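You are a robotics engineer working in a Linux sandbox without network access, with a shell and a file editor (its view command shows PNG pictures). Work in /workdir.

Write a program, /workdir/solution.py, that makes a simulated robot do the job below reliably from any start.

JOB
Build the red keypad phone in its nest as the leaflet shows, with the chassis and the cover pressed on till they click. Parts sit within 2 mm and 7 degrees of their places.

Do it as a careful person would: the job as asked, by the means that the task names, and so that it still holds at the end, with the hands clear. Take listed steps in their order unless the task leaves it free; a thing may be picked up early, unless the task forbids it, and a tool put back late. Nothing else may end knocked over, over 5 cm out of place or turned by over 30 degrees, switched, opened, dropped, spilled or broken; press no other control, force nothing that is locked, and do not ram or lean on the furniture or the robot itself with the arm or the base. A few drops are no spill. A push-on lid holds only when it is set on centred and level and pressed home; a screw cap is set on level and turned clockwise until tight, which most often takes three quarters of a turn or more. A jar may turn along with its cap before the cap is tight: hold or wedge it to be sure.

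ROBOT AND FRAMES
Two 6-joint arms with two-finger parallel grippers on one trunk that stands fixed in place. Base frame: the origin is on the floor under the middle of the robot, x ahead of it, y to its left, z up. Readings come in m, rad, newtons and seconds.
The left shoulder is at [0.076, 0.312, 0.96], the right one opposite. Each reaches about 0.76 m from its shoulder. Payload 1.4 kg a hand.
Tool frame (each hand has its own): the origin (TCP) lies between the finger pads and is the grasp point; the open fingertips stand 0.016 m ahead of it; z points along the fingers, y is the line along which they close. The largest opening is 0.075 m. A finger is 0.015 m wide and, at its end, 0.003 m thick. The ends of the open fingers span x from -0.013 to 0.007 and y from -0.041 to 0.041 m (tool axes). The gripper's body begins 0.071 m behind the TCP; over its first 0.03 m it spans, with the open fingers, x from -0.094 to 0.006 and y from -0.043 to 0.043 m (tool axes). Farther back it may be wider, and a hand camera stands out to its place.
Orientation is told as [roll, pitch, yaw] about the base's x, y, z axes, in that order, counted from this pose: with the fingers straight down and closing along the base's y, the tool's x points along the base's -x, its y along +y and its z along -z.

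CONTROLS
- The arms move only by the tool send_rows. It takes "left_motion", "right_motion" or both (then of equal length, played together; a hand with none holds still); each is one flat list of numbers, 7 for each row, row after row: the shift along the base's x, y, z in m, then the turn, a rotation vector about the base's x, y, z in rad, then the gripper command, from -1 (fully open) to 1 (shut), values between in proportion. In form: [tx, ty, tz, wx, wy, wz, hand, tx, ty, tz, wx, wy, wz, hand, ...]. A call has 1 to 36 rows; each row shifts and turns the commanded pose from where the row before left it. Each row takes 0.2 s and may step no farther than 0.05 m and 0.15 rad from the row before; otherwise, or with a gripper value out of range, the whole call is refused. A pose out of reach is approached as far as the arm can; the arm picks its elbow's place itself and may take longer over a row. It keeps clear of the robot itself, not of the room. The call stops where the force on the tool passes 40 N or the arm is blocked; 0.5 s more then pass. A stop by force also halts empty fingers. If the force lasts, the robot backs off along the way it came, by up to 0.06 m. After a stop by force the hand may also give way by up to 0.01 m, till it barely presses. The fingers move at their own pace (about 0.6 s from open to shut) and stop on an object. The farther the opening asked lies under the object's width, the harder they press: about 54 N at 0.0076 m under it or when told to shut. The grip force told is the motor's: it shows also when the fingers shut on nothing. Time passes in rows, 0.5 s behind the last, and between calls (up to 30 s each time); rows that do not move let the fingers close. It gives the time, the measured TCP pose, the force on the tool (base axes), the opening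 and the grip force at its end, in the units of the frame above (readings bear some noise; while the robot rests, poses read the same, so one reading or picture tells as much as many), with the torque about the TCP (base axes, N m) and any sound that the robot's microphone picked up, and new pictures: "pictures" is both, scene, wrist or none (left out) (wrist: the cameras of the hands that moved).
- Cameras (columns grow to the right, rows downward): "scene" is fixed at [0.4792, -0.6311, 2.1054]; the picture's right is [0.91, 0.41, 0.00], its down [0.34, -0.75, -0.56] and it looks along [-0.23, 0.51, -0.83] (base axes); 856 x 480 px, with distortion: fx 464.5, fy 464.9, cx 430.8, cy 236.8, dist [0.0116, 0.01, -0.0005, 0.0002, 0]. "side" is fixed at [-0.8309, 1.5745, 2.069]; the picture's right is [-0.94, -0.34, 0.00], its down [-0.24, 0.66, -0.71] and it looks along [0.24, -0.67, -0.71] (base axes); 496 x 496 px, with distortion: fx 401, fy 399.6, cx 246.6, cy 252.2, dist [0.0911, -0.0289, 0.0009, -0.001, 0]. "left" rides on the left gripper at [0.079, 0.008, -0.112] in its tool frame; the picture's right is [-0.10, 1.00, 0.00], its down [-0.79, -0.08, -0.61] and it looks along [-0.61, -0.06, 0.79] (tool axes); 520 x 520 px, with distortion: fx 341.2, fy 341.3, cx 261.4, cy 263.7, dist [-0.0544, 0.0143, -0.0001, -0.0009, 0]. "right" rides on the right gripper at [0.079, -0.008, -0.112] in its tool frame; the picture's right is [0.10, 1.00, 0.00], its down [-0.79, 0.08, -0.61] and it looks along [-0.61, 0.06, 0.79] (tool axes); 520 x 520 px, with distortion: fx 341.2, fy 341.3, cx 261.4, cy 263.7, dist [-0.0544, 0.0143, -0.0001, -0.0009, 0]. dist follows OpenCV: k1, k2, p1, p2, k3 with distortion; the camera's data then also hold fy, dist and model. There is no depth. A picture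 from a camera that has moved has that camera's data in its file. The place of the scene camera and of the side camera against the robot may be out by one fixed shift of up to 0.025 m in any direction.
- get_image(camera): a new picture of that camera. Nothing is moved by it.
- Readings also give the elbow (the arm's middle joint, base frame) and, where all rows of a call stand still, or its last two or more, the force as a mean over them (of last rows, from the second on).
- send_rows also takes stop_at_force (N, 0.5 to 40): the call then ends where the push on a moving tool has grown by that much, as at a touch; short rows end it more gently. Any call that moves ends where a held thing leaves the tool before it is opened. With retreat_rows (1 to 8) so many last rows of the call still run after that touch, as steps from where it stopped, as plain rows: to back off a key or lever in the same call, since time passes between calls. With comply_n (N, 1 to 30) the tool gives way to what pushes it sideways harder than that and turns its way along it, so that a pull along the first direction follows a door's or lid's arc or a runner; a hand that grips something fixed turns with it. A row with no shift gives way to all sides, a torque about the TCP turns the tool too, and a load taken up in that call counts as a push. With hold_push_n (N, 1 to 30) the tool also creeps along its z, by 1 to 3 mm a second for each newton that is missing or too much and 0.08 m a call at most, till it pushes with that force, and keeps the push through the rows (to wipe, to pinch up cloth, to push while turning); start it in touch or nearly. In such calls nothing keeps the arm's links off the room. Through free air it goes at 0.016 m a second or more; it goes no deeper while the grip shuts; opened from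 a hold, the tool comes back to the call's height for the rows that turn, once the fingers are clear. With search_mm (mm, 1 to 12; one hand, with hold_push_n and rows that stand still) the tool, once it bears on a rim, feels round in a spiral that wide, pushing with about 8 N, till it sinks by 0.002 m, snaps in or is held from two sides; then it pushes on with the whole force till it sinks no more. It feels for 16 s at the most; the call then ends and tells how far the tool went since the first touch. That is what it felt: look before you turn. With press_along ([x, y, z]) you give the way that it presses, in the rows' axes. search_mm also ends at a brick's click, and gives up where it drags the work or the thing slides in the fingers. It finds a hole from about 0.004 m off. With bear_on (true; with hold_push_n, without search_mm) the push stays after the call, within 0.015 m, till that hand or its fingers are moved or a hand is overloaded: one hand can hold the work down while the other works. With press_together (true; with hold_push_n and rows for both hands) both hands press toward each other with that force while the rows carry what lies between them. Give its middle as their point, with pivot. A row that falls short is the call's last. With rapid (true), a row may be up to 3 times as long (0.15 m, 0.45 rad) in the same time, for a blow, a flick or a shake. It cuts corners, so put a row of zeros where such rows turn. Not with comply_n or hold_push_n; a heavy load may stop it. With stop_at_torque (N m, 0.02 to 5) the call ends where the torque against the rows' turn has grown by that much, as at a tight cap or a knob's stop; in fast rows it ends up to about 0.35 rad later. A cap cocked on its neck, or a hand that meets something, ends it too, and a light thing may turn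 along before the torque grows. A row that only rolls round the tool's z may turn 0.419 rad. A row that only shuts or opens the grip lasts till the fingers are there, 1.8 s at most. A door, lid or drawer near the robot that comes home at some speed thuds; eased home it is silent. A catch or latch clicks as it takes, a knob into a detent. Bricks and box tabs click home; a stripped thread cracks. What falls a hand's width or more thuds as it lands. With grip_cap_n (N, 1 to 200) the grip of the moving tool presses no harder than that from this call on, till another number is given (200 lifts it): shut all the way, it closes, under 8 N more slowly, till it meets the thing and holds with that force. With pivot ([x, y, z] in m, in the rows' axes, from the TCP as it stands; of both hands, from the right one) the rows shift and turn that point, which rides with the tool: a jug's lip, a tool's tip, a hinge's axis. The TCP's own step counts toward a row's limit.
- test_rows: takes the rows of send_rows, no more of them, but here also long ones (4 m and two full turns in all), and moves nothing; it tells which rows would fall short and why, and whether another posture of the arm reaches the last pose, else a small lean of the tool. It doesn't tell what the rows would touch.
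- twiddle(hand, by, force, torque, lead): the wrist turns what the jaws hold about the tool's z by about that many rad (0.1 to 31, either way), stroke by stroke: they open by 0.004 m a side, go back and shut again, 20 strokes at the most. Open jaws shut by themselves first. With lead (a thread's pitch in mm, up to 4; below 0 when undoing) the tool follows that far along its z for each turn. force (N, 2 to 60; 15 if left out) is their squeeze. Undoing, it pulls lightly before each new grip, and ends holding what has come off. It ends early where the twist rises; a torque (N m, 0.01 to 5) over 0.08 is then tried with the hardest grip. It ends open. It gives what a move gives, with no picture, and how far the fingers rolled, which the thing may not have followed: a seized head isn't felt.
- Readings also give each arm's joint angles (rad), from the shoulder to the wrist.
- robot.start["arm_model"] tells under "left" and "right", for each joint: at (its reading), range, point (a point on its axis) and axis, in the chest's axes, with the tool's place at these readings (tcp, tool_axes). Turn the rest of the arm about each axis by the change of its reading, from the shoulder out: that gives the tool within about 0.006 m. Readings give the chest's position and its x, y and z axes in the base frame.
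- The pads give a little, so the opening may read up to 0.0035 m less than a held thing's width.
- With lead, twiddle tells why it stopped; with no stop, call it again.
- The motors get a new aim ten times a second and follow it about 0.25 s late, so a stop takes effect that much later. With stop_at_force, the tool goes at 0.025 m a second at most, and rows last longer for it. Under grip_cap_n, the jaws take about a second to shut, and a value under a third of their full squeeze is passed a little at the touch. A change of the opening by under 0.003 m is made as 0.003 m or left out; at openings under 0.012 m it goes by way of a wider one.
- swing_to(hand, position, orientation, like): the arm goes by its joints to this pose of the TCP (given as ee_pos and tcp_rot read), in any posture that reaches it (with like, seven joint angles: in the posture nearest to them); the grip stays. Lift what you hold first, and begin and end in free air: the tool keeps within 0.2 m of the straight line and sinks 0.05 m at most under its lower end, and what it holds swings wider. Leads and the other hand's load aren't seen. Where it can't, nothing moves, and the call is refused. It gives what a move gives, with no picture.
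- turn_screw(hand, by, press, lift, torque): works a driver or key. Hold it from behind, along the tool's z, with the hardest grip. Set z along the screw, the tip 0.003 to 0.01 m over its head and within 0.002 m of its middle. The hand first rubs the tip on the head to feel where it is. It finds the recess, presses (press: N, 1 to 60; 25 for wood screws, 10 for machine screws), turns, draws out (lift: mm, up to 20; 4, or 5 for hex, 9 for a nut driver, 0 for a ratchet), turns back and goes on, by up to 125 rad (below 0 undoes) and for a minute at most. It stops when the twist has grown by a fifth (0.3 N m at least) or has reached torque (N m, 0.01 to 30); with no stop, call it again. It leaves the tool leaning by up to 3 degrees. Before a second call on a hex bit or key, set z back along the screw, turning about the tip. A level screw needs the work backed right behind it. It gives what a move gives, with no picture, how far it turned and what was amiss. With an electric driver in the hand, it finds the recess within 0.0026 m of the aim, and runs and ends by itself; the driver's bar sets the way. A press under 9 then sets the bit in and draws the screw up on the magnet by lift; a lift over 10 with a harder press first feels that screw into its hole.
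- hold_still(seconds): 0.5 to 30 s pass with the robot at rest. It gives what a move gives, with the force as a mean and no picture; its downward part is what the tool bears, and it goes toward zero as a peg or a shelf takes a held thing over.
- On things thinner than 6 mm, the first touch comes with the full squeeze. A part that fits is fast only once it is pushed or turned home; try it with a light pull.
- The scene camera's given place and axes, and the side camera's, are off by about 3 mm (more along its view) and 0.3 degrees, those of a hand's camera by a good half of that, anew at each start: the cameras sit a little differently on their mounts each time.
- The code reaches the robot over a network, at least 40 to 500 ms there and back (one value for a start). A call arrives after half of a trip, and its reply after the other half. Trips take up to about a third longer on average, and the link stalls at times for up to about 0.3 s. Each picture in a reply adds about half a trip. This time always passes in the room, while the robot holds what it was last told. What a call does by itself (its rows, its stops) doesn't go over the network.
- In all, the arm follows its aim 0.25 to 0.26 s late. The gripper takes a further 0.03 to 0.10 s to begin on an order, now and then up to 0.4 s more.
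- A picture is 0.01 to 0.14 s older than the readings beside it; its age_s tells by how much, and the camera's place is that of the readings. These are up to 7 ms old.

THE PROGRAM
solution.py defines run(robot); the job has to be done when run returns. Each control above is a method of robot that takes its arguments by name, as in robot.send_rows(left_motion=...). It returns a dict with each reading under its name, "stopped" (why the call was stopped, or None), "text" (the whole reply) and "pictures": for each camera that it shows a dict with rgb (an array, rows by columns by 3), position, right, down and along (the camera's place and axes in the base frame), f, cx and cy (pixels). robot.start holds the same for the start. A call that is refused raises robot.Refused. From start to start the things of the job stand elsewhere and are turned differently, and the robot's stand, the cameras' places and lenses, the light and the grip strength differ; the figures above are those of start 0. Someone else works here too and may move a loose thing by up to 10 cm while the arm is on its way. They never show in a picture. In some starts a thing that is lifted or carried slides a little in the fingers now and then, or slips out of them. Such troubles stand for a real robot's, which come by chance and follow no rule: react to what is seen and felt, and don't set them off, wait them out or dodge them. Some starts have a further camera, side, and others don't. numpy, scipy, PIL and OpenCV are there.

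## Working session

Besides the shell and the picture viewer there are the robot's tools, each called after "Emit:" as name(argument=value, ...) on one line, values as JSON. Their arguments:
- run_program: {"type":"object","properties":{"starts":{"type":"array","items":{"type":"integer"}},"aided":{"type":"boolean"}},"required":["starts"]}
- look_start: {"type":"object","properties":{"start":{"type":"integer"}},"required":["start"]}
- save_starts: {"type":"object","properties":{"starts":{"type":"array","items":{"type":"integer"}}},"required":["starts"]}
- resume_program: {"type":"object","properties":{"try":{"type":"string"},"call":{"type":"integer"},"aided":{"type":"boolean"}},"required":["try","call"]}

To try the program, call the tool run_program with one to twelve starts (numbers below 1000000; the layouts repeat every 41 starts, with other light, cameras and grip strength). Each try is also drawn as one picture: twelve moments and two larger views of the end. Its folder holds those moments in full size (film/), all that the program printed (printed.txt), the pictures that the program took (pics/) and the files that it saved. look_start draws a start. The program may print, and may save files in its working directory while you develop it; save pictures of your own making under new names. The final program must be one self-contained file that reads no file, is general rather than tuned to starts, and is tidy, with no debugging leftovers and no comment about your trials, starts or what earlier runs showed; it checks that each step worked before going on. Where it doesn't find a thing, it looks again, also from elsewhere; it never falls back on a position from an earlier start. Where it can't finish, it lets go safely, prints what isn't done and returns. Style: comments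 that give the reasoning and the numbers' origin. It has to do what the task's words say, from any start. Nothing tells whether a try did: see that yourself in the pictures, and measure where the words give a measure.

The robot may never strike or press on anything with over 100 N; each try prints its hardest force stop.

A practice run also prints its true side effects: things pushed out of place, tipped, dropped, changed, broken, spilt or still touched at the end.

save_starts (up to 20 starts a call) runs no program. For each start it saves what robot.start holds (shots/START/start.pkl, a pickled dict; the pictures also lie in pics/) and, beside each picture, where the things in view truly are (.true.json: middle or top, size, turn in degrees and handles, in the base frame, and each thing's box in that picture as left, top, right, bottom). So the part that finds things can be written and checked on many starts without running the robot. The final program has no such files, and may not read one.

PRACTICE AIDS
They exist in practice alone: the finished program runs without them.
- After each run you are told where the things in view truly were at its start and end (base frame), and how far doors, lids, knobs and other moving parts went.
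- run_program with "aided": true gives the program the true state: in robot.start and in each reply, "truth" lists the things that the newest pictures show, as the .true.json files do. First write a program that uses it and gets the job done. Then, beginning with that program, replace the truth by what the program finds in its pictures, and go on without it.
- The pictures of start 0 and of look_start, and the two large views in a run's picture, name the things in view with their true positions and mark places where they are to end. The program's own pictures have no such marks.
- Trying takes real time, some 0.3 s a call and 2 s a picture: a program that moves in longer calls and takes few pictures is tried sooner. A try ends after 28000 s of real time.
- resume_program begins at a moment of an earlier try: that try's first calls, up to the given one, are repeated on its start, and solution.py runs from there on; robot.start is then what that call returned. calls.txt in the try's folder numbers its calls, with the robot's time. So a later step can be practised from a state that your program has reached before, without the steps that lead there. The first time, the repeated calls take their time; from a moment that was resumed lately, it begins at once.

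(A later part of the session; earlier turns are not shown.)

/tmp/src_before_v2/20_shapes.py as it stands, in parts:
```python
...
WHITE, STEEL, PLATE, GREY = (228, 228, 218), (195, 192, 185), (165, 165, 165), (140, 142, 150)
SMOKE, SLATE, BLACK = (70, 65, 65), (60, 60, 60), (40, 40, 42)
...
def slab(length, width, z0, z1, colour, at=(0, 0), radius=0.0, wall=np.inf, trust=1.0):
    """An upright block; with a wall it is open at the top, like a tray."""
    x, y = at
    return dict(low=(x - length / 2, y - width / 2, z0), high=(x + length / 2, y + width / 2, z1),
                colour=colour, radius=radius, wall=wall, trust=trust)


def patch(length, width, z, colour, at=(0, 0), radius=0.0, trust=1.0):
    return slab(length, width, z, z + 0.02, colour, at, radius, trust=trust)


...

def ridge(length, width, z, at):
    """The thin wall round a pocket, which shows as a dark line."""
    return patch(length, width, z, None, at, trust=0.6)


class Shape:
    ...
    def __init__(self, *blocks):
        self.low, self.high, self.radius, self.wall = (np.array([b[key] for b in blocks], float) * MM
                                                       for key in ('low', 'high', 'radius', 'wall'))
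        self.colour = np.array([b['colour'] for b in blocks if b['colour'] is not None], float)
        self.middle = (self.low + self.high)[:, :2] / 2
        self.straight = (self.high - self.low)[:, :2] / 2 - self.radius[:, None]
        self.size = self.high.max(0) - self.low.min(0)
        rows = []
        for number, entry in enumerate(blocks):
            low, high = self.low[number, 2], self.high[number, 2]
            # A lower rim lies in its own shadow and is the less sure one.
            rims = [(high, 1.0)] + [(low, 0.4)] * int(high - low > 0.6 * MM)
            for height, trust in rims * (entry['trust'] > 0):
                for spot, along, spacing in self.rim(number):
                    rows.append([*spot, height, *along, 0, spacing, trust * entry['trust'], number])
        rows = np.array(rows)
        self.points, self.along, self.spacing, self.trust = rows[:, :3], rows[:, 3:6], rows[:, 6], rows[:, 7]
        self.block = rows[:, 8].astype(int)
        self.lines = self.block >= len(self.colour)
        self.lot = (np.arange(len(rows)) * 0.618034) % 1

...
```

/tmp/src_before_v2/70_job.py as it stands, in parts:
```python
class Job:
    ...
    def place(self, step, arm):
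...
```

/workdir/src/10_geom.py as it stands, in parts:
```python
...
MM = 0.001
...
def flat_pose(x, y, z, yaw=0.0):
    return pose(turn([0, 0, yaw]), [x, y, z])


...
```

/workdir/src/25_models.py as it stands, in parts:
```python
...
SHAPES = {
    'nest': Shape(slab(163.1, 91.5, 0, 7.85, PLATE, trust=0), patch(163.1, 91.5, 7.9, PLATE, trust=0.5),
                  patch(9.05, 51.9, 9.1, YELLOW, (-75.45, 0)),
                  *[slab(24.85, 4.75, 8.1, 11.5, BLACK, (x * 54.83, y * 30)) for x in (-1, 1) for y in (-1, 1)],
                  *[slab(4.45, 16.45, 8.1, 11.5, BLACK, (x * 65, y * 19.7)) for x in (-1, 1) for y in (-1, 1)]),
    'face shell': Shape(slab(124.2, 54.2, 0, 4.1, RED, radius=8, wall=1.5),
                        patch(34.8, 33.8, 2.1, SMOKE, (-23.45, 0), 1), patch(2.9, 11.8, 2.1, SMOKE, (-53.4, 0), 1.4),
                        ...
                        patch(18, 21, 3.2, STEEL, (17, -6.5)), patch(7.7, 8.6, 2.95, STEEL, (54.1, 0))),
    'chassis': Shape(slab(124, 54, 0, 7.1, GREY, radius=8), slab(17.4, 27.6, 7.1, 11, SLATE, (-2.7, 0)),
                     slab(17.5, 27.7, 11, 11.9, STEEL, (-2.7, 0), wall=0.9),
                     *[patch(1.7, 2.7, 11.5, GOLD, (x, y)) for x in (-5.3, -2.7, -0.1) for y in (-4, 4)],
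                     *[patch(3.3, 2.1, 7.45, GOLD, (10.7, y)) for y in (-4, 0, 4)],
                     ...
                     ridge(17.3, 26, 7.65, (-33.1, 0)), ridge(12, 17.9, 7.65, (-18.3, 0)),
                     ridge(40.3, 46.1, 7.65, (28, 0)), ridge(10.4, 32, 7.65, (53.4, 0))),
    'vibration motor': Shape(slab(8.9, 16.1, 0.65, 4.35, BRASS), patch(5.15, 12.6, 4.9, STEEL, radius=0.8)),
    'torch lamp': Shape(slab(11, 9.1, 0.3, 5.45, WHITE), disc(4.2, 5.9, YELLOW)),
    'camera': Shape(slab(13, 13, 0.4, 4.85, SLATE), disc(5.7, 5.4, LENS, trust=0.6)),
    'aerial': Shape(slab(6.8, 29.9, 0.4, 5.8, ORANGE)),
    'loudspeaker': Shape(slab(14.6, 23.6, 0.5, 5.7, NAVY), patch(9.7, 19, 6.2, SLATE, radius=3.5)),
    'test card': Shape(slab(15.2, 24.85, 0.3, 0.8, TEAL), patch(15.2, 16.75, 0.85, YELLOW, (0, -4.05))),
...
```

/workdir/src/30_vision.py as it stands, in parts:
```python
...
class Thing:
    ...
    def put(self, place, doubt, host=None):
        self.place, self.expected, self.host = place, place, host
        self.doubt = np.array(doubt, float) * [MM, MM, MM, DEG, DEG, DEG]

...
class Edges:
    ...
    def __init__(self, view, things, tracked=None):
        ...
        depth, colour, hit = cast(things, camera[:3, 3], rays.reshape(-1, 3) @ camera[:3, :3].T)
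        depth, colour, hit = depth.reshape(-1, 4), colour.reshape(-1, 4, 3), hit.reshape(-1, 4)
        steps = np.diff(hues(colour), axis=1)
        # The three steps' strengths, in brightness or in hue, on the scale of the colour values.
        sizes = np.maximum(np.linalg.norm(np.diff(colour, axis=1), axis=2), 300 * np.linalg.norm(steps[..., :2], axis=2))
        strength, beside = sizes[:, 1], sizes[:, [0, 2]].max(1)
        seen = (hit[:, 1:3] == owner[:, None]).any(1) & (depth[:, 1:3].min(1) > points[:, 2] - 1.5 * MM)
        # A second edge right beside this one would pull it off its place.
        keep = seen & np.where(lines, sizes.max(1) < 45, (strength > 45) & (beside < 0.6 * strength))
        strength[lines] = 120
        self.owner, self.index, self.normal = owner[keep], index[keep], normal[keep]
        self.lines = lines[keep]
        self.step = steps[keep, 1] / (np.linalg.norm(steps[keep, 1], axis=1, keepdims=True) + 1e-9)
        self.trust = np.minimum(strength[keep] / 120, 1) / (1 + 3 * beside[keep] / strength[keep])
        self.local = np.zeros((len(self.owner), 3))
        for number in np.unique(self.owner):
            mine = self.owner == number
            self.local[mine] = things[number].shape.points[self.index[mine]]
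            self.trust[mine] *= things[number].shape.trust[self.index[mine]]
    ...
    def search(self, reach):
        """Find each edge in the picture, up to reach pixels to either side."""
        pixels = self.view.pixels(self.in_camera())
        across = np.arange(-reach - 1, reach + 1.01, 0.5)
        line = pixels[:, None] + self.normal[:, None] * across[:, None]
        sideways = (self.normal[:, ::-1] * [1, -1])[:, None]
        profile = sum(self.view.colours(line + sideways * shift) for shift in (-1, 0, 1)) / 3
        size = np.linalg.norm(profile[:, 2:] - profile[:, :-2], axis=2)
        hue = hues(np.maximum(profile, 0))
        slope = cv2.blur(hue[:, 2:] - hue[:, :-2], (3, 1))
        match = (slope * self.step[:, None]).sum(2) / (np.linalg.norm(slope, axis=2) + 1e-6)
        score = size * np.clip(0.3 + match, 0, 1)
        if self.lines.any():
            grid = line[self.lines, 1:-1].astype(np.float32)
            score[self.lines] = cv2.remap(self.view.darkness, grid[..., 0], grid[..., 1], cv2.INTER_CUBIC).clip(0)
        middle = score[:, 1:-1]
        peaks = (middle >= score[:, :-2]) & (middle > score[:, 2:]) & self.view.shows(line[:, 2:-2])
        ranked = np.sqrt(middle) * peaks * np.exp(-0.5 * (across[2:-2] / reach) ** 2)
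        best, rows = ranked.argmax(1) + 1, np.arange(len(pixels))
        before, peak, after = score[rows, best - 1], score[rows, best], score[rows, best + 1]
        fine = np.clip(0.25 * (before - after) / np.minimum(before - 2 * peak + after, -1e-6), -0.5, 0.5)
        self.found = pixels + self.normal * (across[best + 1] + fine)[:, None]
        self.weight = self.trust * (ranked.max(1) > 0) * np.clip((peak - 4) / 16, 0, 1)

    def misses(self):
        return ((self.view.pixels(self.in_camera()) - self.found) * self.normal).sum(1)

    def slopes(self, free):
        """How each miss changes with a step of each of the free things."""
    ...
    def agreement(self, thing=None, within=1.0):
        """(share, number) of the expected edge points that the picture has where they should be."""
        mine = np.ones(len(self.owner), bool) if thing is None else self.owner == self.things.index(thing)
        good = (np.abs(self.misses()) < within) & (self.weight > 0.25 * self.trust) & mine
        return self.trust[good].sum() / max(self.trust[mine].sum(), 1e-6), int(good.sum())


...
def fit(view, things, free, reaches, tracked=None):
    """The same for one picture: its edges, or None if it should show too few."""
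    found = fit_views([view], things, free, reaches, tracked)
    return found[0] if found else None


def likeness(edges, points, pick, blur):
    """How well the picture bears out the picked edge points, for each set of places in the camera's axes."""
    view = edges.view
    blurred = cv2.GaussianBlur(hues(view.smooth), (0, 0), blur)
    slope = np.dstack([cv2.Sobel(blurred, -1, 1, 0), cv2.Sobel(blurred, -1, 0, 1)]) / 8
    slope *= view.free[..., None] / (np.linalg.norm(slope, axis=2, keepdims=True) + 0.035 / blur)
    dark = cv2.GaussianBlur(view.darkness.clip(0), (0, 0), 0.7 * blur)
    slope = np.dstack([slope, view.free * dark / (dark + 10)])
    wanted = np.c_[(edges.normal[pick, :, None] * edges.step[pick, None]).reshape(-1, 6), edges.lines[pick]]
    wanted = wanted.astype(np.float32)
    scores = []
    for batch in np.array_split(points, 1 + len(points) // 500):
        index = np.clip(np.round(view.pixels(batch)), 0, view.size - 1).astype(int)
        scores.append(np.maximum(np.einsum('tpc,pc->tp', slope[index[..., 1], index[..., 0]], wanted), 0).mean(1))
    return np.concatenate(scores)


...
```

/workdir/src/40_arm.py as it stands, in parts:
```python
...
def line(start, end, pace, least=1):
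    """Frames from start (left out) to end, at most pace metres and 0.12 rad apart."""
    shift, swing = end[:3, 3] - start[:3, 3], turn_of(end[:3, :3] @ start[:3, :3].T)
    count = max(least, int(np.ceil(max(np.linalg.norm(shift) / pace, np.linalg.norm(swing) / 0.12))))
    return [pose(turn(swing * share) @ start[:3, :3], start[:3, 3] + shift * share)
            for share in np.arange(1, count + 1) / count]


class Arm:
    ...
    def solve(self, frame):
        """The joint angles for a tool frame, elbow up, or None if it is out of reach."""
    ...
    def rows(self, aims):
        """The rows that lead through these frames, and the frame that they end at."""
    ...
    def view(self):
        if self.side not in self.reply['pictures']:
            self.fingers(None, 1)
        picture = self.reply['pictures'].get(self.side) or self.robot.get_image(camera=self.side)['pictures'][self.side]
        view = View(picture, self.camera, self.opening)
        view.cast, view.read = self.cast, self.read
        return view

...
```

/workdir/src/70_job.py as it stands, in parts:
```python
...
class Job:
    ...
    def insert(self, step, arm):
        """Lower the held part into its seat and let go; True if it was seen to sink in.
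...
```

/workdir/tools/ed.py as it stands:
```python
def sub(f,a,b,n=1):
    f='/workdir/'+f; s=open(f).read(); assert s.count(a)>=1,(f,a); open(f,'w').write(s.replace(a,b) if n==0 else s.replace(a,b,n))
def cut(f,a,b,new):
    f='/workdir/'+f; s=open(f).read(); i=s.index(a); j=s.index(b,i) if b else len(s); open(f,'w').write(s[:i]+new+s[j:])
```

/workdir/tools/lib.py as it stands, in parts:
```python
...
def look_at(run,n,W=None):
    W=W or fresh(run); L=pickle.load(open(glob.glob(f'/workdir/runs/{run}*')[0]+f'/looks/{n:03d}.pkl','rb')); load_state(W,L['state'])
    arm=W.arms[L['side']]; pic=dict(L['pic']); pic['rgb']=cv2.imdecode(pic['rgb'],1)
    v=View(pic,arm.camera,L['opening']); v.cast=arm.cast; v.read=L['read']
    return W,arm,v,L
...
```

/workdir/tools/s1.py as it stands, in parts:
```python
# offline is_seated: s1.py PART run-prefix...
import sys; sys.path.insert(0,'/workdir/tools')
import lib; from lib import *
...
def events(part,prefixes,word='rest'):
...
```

```bash
cd /workdir && PYTHONPATH=tools python - <<'EOF'
from ed import *
sub('src/20_shapes.py','''def ridge(length, width, z, at):
    """The thin wall round a pocket, which shows as a dark line."""
    return patch(length, width, z, None, at, trust=0.6)
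''','''def ridge(length, width, z, at, bright=False):
    """The thin wall round a pocket, which shows as a dark line, or as a bright one if it is of steel."""
    return dict(patch(length, width, z, None, at, trust=1.5 if bright else 0.5), line=-1 if bright else 1)
''')
sub('src/20_shapes.py',"""        self.lines = self.block >= len(self.colour)
""","""        self.lines = np.array([entry.get('line', 0) for entry in blocks])[self.block]
""")
sub('src/25_models.py',"""slab(17.4, 27.6, 7.1, 11, SLATE, (-2.7, 0)),
                     slab(17.5, 27.7, 11, 11.9, STEEL, (-2.7, 0), wall=0.9),
""","""slab(17.4, 27.6, 7.1, 10.6, SLATE, (-2.7, 0), trust=0),
""")
sub('src/25_models.py',"""ridge(10.4, 32, 7.65, (53.4, 0))),""","""ridge(10.4, 32, 7.65, (53.4, 0)),
                     ridge(16.7, 26.8, 11.8, (-2.7, 0), bright=True)),""")
sub('src/30_vision.py',"""        keep = seen & np.where(lines, sizes.max(1) < 45, (strength > 45) & (beside < 0.6 * strength))
        strength[lines] = 120
""","""        keep = seen & np.choose(lines + 1, [colour.max((1, 2)) < 180, (strength > 45) & (beside < 0.6 * strength),
                                            sizes.max(1) < 45])
        strength[lines != 0], beside[lines != 0] = 120, 0
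""")
sub('src/30_vision.py',"""        if self.lines.any():
            grid = line[self.lines, 1:-1].astype(np.float32)
            score[self.lines] = cv2.remap(self.view.darkness, grid[..., 0], grid[..., 1], cv2.INTER_CUBIC).clip(0)
""","""        grid = line[:, 1:-1].astype(np.float32)
        shade = cv2.remap(self.view.darkness, grid[..., 0], grid[..., 1], cv2.INTER_CUBIC) * self.lines[:, None]
        score = np.where(self.lines[:, None], shade.clip(0), score)
""")
sub('src/30_vision.py',"""    dark = cv2.GaussianBlur(view.darkness.clip(0), (0, 0), 0.7 * blur)
    slope = np.dstack([slope, view.free * dark / (dark + 10)])
    wanted = np.c_[(edges.normal[pick, :, None] * edges.step[pick, None]).reshape(-1, 6), edges.lines[pick]]
    wanted = wanted.astype(np.float32)
""","""    shades = [cv2.GaussianBlur((sign * view.darkness).clip(0), (0, 0), 0.7 * blur) for sign in (1, -1)]
    slope = np.dstack([slope, *(view.free * shade / (shade + 10) for shade in shades)])
    lines = edges.lines[pick, None]
    wanted = np.c_[(edges.normal[pick, :, None] * edges.step[pick, None]).reshape(-1, 6) * (lines == 0), lines == [1, -1]]
    wanted = wanted.astype(np.float32)
""")
EOF
cat > tools/s4.py <<'EOF'
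# residuals of the chassis's blocks against shift, height and size
import sys; sys.path.insert(0,'/workdir/tools')
from s1 import *
ev=[]
for part in ('vibration motor','torch lamp','camera','aerial','loudspeaker'):
    for w in ('rest','over'): ev+=[(r,n-d) for r,n,ok,T in list(events(part,['040'],w))[::2] for d in ((0,1) if w=='rest' else (0,))]
ev+=[(r,n) for r,n,ok,T in events('chassis',['040'],'pick')][::2]
print(len(ev))
sh=SHAPES['chassis']; rows={}; shares=[]
for run,n in ev:
    W,arm,v,L=look_at(run,n); c=W['chassis']
    if c.host is None: c.put(c.place,(2,2,0,0,0,1)); arm.hand.put(arm.hand.place,(2,2,2,.3,.3,.3)); tr=[c]
    else:
        if c.host.name!='face shell' or abs(c.place[2,3]-0.0042)>0.001: continue
        c.put(flat_pose(0,0,float(sys.argv[1])*MM),(.5,.5,0,0,0,.5),c.host); arm.hand.put(arm.hand.place,(2,2,2,.5,.5,.5)); tr=[W['nest'],c]
    e=fit(v,W.known,[arm.hand,c],(5,3.01,2.5,2),tr)
    if e is None: continue
    m=e.owner==W.known.index(c); r=e.misses(); S=e.slopes([c])[:,:3]*MM; blk=np.full(len(r),-1); blk[m]=sh.block[e.index[m]]
    shares.append(e.agreement(c)[0])
    for b in np.unique(blk[m]):
        k=blk==b; side=np.sign(e.local[k,:2]-sh.middle[b]); al=np.abs(sh.along[e.index[k]])
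        A=np.c_[S[k],S[k,:2]*side/2]
        top=e.local[k,2]>sh.high[b,2]-1e-4
        for t in np.unique(top): rows.setdefault((b,t),[]).append(np.c_[A,r[k],e.weight[k]/e.trust[k],e.trust[k]][top==t])
print('share',np.percentile(shares,[10,50,90]))
for (b,t),v in sorted(rows.items()):
    v=np.concatenate(v); A,r,w=v[:,:5],v[:,5],v[:,6]; x=np.zeros(5)
    for _ in range(8):
        ww=w/(1+((r+A@x)/0.7)**2)**2; x=-np.linalg.solve(A.T@(A*ww[:,None])+2*np.eye(5),A.T@(ww*r))
    print(b,int(t),(sh.middle[b]/MM).round(1),len(r),'dx dy dz dL dW',x.round(2),'w %.2f'%w.mean(),'mad %.2f -> %.2f'%(np.median(np.abs(r[w>.3])),np.median(np.abs((r+A@x)[w>.3]))))
EOF
time python tools/s4.py 4.3
```

```text
111
share [0.55 0.68 0.79]
0 0 [0. 0.] 808 dx dy dz dL dW [-0.08  0.08 -0.07 -0.08 -0.39] w 0.55 mad 0.67 -> 0.50
0 1 [0. 0.] 3593 dx dy dz dL dW [ 0.02 -0.    0.18  0.04  0.02] w 0.78 mad 0.27 -> 0.24
2 1 [-5.3 -4. ] 171 dx dy dz dL dW [-0.07 -0.11 -0.33 -0.21 -0.06] w 0.98 mad 0.50 -> 0.39
3 1 [-5.3  4. ] 218 dx dy dz dL dW [-0.26  0.01 -0.78 -0.26  0.05] w 0.94 mad 0.49 -> 0.20
4 1 [-2.7 -4. ] 41 dx dy dz dL dW [-0.17  0.03 -0.08 -0.34  0.  ] w 0.97 mad 0.66 -> 0.32
5 1 [-2.7  4. ] 76 dx dy dz dL dW [-0.27 -0.11 -0.56 -0.27 -0.13] w 0.99 mad 0.74 -> 0.36
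6 1 [-0.1 -4. ] 247 dx dy dz dL dW [-0.07 -0.01 -0.53  0.06  0.02] w 0.96 mad 0.48 -> 0.32
7 1 [-0.1  4. ] 148 dx dy dz dL dW [-0.22  0.02 -0.67 -0.16 -0.01] w 0.97 mad 0.41 -> 0.22
8 1 [10.7 -4. ] 339 dx dy dz dL dW [-0.12  0.01  0.16  0.41  0.07] w 0.65 mad 0.26 -> 0.24
9 1 [10.7  0. ] 291 dx dy dz dL dW [0.04 0.01 0.13 0.03 0.05] w 0.59 mad 0.20 -> 0.18
10 1 [10.7  4. ] 344 dx dy dz dL dW [-0.01  0.03  0.17  0.03  0.09] w 0.59 mad 0.28 -> 0.22
11 1 [-50.8  15.6] 1868 dx dy dz dL dW [ 0.01 -0.06  0.02 -0.21 -0.14] w 0.78 mad 0.40 -> 0.33
12 1 [-50.8  -8.2] 2329 dx dy dz dL dW [ 0.03  0.14 -0.13 -0.07  0.15] w 0.67 mad 0.39 -> 0.35
13 1 [-33.1   0. ] 3883 dx dy dz dL dW [-0.09 -0.01 -0.07 -0.04 -0.02] w 0.77 mad 0.36 -> 0.32
14 1 [-18.3   0. ] 1296 dx dy dz dL dW [-0.11 -0.01 -0.41  0.04 -0.19] w 0.64 mad 0.68 -> 0.36
15 1 [28.  0.] 5808 dx dy dz dL dW [-0.1  -0.01 -0.03  0.17 -0.  ] w 0.76 mad 0.27 -> 0.26
16 1 [53.4  0. ] 2540 dx dy dz dL dW [-0.02  0.   -0.05  0.01  0.01] w 0.74 mad 0.24 -> 0.23
17 1 [-2.7  0. ] 4593 dx dy dz dL dW [0.03 0.04 0.18 0.1  0.91] w 0.91 mad 0.57 -> 0.30
real	0m29.344s
user	0m28.935s
sys	0m0.492s
```

```bash
cd /workdir; ls; wc -l src/*.py dev/*.py; cat build.sh final.sh; cat src/00_head.py src/10_geom.py src/20_shapes.py
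```

```text
build.sh
dev
final.sh
pics
runs
shots
solution.py
src
start0
tools
view
     7 src/00_head.py
    63 src/10_geom.py
    87 src/20_shapes.py
    51 src/25_models.py
   327 src/30_vision.py
   151 src/35_find.py
   292 src/40_arm.py
   259 src/50_world.py
   142 src/60_plan.py
   373 src/70_job.py
    14 src/90_run.py
    47 dev/exp1.py
    21 dev/exp10.py
    11 dev/exp11.py
    16 dev/exp12.py
    18 dev/exp2.py
    18 dev/exp3.py
    14 dev/exp4.py
    27 dev/exp5.py
    15 dev/exp6.py
    31 dev/exp7.py
    33 dev/exp8.py
    19 dev/exp9.py
    63 dev/hooks.py
    13 dev/photo.py
    21 dev/photo2.py
    12 dev/run1.py
  2145 total
#!/bin/bash
# usage: build.sh "<python dict args>" [runner]
cd /workdir
{ cat src/[1-8]*.py; echo; echo "CONFIG = dict($1)"; cat dev/hooks.py; cat dev/${2:-run1}.py; } > solution.py
python -c "import ast;ast.parse(open('solution.py').read())"
#!/bin/bash
# builds the final solution.py: sources without the logging lines
cd /workdir
cat src/00_head.py src/[1-9]*.py | grep -v -E '^\s*(note|record)\(' > solution.py
python -c "import ast;ast.parse(open('solution.py').read())" && ! grep -n -E '\b(truth|CONFIG|record)\b|[^._]note\(' solution.py | grep -v 'def note'
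"""Build the red keypad phone in its nest.

The arms are soft and their readings are millimetres and degrees out, while the parts have some
0.6 mm of play. So all places come from the hands' cameras: the edges of block models of the parts
are fitted to each picture, which tells where the hand is against the mat or the nest, how the part
lies in the fingers, and afterwards whether it lies flat in its seat.
"""
from collections import namedtuple
from contextlib import suppress

import cv2
import numpy as np
from scipy.optimize import linprog
from scipy.spatial.transform import Rotation

MM = 0.001
DEG = np.pi / 180
UNITS = np.repeat([MM, DEG], 3)


# ---------------------------------------------------------------- geometry

def turn(vector):
    return Rotation.from_rotvec(vector).as_matrix()


def turn_of(matrix):
    return Rotation.from_matrix(matrix).as_rotvec()


def pose(rotation, position):
    frame = np.eye(4)
    frame[:3, :3], frame[:3, 3] = rotation, position
    return frame


def flat_pose(x, y, z, yaw=0.0):
    return pose(turn([0, 0, yaw]), [x, y, z])


def inverse(frame):
    return pose(frame[:3, :3].T, -frame[:3, :3].T @ frame[:3, 3])


def apply(frame, points):
    return np.asarray(points) @ frame[:3, :3].T + frame[:3, 3]


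def nudged(frame, step):
    """The frame after a shift step[:3] and a turn step[3:] in its own axes."""
    return frame @ pose(turn(step[3:]), step[:3])


def step_between(start, end):
    """The step for which nudged(start, step) is end."""
    relative = inverse(start) @ end
    return np.r_[relative[:3, 3], turn_of(relative[:3, :3])]


def yaw_of(frame):
    return np.arctan2(frame[1, 0], frame[0, 0])


def wrapped(angle):
    return (angle + np.pi) % (2 * np.pi) - np.pi


def nearest_turn(matrix):
    left, _, right = np.linalg.svd(matrix)
    return left @ right

# ------------------------------------------------------------------ shapes

BENCH_Z = 0.740
BENCH, BLUE, NAVY, TEAL = (195, 180, 145), (75, 170, 210), (55, 85, 165), (45, 120, 115)
RED, ORANGE, YELLOW, GREEN = (185, 55, 50), (230, 135, 45), (235, 195, 55), (45, 125, 65)
WHITE, STEEL, PLATE, GREY = (228, 228, 218), (195, 192, 185), (165, 165, 165), (140, 142, 150)
SMOKE, SLATE, BLACK = (70, 65, 65), (60, 60, 60), (40, 40, 42)
GOLD, BRASS, LENS = (215, 170, 70), (165, 125, 40), (36, 33, 68)
SIDE_SHADE = 0.6


def slab(length, width, z0, z1, colour, at=(0, 0), radius=0.0, wall=np.inf, trust=1.0):
    """An upright block; with a wall it is open at the top, like a tray."""
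    x, y = at
    return dict(low=(x - length / 2, y - width / 2, z0), high=(x + length / 2, y + width / 2, z1),
                colour=colour, radius=radius, wall=wall, trust=trust)


def patch(length, width, z, colour, at=(0, 0), radius=0.0, trust=1.0):
    return slab(length, width, z, z + 0.02, colour, at, radius, trust=trust)


def disc(diameter, z, colour, at=(0, 0), trust=1.0):
    return patch(diameter, diameter, z, colour, at, diameter / 2, trust)


def ridge(length, width, z, at, bright=False):
    """The thin wall round a pocket, which shows as a dark line, or as a bright one if it is of steel."""
    return dict(patch(length, width, z, None, at, trust=1.5 if bright else 0.5), line=-1 if bright else 1)


class Shape:
    """Upright blocks with rounded corners, and points along their upper and lower rims."""

    def __init__(self, *blocks):
        self.low, self.high, self.radius, self.wall = (np.array([b[key] for b in blocks], float) * MM
                                                       for key in ('low', 'high', 'radius', 'wall'))
        self.colour = np.array([b['colour'] for b in blocks if b['colour'] is not None], float)
        self.middle = (self.low + self.high)[:, :2] / 2
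        self.straight = (self.high - self.low)[:, :2] / 2 - self.radius[:, None]
        self.size = self.high.max(0) - self.low.min(0)
        rows = []
        for number, entry in enumerate(blocks):
            low, high = self.low[number, 2], self.high[number, 2]
            # A lower rim lies in its own shadow and is the less sure one.
            rims = [(high, 1.0)] + [(low, 0.4)] * int(high - low > 0.6 * MM)
            for height, trust in rims * (entry['trust'] > 0):
                for spot, along, spacing in self.rim(number):
                    rows.append([*spot, height, *along, 0, spacing, trust * entry['trust'], number])
        rows = np.array(rows)
        self.points, self.along, self.spacing, self.trust = rows[:, :3], rows[:, 3:6], rows[:, 6], rows[:, 7]
        self.block = rows[:, 8].astype(int)
        self.lines = np.array([entry.get('line', 0) for entry in blocks])[self.block]
        self.lot = (np.arange(len(rows)) * 0.618034) % 1

    def rim(self, number):
        middle, straight, radius = self.middle[number], self.straight[number], self.radius[number]
        spacing = np.clip((straight.max() + radius) / 12, 0.7 * MM, 4 * MM)
        for quarter in range(4):
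            out = np.round([np.cos(quarter * np.pi / 2), np.sin(quarter * np.pi / 2)])
            along = np.array([-out[1], out[0]])
            half = straight @ np.abs(along) - (0.6 * MM if radius == 0 else 0)
            count = int(2 * half / spacing + 0.7)
            for share in (np.arange(count) + 0.5) / max(count, 1):
                yield middle + out * (straight + radius) + along * half * (2 * share - 1), along, spacing
            count = int(radius * np.pi / 2 / spacing + 0.3)
            for angle in (np.arange(count) + 0.5) / max(count, 1) * np.pi / 2:
                ray = out * np.cos(angle) + along * np.sin(angle)
                yield middle + (out + along) * straight + ray * radius, (-ray[1], ray[0]), spacing


FINGER_PIECES = [
    [(5.4, 0, 15.1), (-6.3, 0, 15.1), (6.3, 2.5, 15.6), (-6.3, 2.5, 15.1), (6.4, 7.4, -12.2), (6.4, 0, -12.2),
     (-26.2, 0, -12.2)],
    [(6.4, 7.4, -12.2), (6.4, 0, -12.2), (-26.2, 0, -12.2), (6.8, 25.5, -57), (6.8, 0, -57), (-58, 0, -57),
     (-20, 27, -57)]]
FINGER_OUTLINE = [(5.39, 0, 15.09), (-6.28, 0, 15.08), (-35.6, 0, -25), (6.26, 2.51, 15.56), (6.35, 7.35, -12.16),
                  (6.74, 20.63, -45)]
BODY_BELOW = 0.29


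def finger_points(points, side, opening):
    points = np.array(points, float) * MM
    points[:, 1] = side * (points[:, 1] + opening / 2)
    return points
```

```bash
cd /workdir; cat src/25_models.py
```

```text
# The parts as measured in close pictures, in mm. A part's x runs from the earpiece end of the
# phone to its microphone end, and its origin is the middle of its underside.
SHAPES = {
    'nest': Shape(slab(163.1, 91.5, 0, 7.85, PLATE, trust=0), patch(163.1, 91.5, 7.9, PLATE, trust=0.5),
                  patch(9.05, 51.9, 9.1, YELLOW, (-75.45, 0)),
                  *[slab(24.85, 4.75, 8.1, 11.5, BLACK, (x * 54.83, y * 30)) for x in (-1, 1) for y in (-1, 1)],
                  *[slab(4.45, 16.45, 8.1, 11.5, BLACK, (x * 65, y * 19.7)) for x in (-1, 1) for y in (-1, 1)]),
    'face shell': Shape(slab(124.2, 54.2, 0, 4.1, RED, radius=8, wall=1.5),
                        patch(34.8, 33.8, 2.1, SMOKE, (-23.45, 0), 1), patch(2.9, 11.8, 2.1, SMOKE, (-53.4, 0), 1.4),
                        *[patch(6.5, 11.6, 2.1, SMOKE, (7.45 + 8.2 * row, y), 1.2)
                          for row in range(5) for y in (-13, 0, 13)]),
    'earpiece': Shape(slab(9.8, 18, 0.6, 4.5, BLACK), patch(7.85, 15.3, 5.15, STEEL),
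                      *[patch(2, 2.3, 5.3, GOLD, (0, y)) for y in (-5, 5)]),
    'microphone': Shape(slab(9, 12.9, 1.1, 4.85, ORANGE), disc(5.8, 5.25, STEEL)),
    'display': Shape(slab(42, 39.9, 0, 5.05, STEEL, trust=0), patch(42, 39.9, 5.1, STEEL),
                     patch(15.7, 18, 5.35, ORANGE, (13.3, 0)), patch(3.1, 14, 5.4, BLACK, (6.9, 0))),
    'keypad': Shape(slab(44, 42, 0, 4.55, WHITE, trust=0), patch(44, 42, 4.6, WHITE), patch(2.9, 24, 5.1, GREEN, (-20, 0)),
                    *[disc(3.05, 5, GREY, (7.95 * row + 0.4, y)) for row in range(-2, 3) for y in (-13, 0, 13)]),
    'main board': Shape(slab(116.2, 47.3, 0.3, 1.25, GREEN), patch(32, 30, 3.2, STEEL, (-26, 0)),
                        patch(18, 21, 3.2, STEEL, (17, -6.5)), patch(7.7, 8.6, 2.95, STEEL, (54.1, 0))),
    'chassis': Shape(slab(124, 54, 0, 7.1, GREY, radius=8), slab(17.4, 27.6, 7.1, 10.6, SLATE, (-2.7, 0), trust=0),
                     *[patch(1.7, 2.7, 11.5, GOLD, (x, y)) for x in (-5.3, -2.7, -0.1) for y in (-4, 4)],
                     *[patch(3.3, 2.1, 7.45, GOLD, (10.7, y)) for y in (-4, 0, 4)],
                     ridge(13.45, 11, 7.65, (-50.8, 15.6)), ridge(15.4, 14.8, 7.65, (-50.8, -8.2)),
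                     ridge(17.3, 26, 7.65, (-33.1, 0)), ridge(12, 17.9, 7.65, (-18.3, 0)),
                     ridge(40.3, 46.1, 7.65, (28, 0)), ridge(10.4, 32, 7.65, (53.4, 0)),
                     ridge(16.7, 26.8, 11.8, (-2.7, 0), bright=True)),
    'vibration motor': Shape(slab(8.9, 16.1, 0.65, 4.35, BRASS), patch(5.15, 12.6, 4.9, STEEL, radius=0.8)),
    'torch lamp': Shape(slab(11, 9.1, 0.3, 5.45, WHITE), disc(4.2, 5.9, YELLOW)),
    'camera': Shape(slab(13, 13, 0.4, 4.85, SLATE), disc(5.7, 5.4, LENS, trust=0.6)),
    'aerial': Shape(slab(6.8, 29.9, 0.4, 5.8, ORANGE)),
    'loudspeaker': Shape(slab(14.6, 23.6, 0.5, 5.7, NAVY), patch(9.7, 19, 6.2, SLATE, radius=3.5)),
    'test card': Shape(slab(15.2, 24.85, 0.3, 0.8, TEAL), patch(15.2, 16.75, 0.85, YELLOW, (0, -4.05))),
    'small battery': Shape(slab(38.1, 44.1, 0.5, 5.75, BLACK), patch(7.3, 40.4, 6.1, YELLOW, (-13.55, 0))),
    'battery cover': Shape(slab(124, 54, 0, 8.1, RED, radius=8), disc(6.8, 9.1, WHITE, (-50.6, 15.55)),
                           disc(9.2, 9.5, SMOKE, (-50.8, -8.2))),
}

# Each mat is a kit tray: its parts lie on risers at these spots, about 10 mm over the bench.
RISER_TOP = {'left mat': 10, 'right mat': 10.3}
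KITS = {'left mat': {'face shell': (0, -108.1), 'main board': (0, -22.2), 'display': (-42.1, 56),
                     'keypad': (42.1, 56), 'earpiece': (-42.1, 122.1), 'microphone': (42.1, 122.1)},
        'right mat': {'small battery': (-56, 51.9), 'aerial': (6.1, 51.9), 'loudspeaker': (58.1, 51.9),
                      'camera': (-66.1, 120), 'torch lamp': (-22, 120), 'vibration motor': (22.1, 120),
                      'test card': (66.2, 120)}}
# A riser is about 0.8 times as long and as wide as its part.
SHAPES.update({mat: Shape(slab(190, 300, 0, 3, BLUE, radius=8),
                          *[slab(*SHAPES[name].size[:2] * 0.8 / MM, 3, RISER_TOP[mat], BLUE, spot, trust=0)
                            for name, spot in kit.items()]) for mat, kit in KITS.items()})
```

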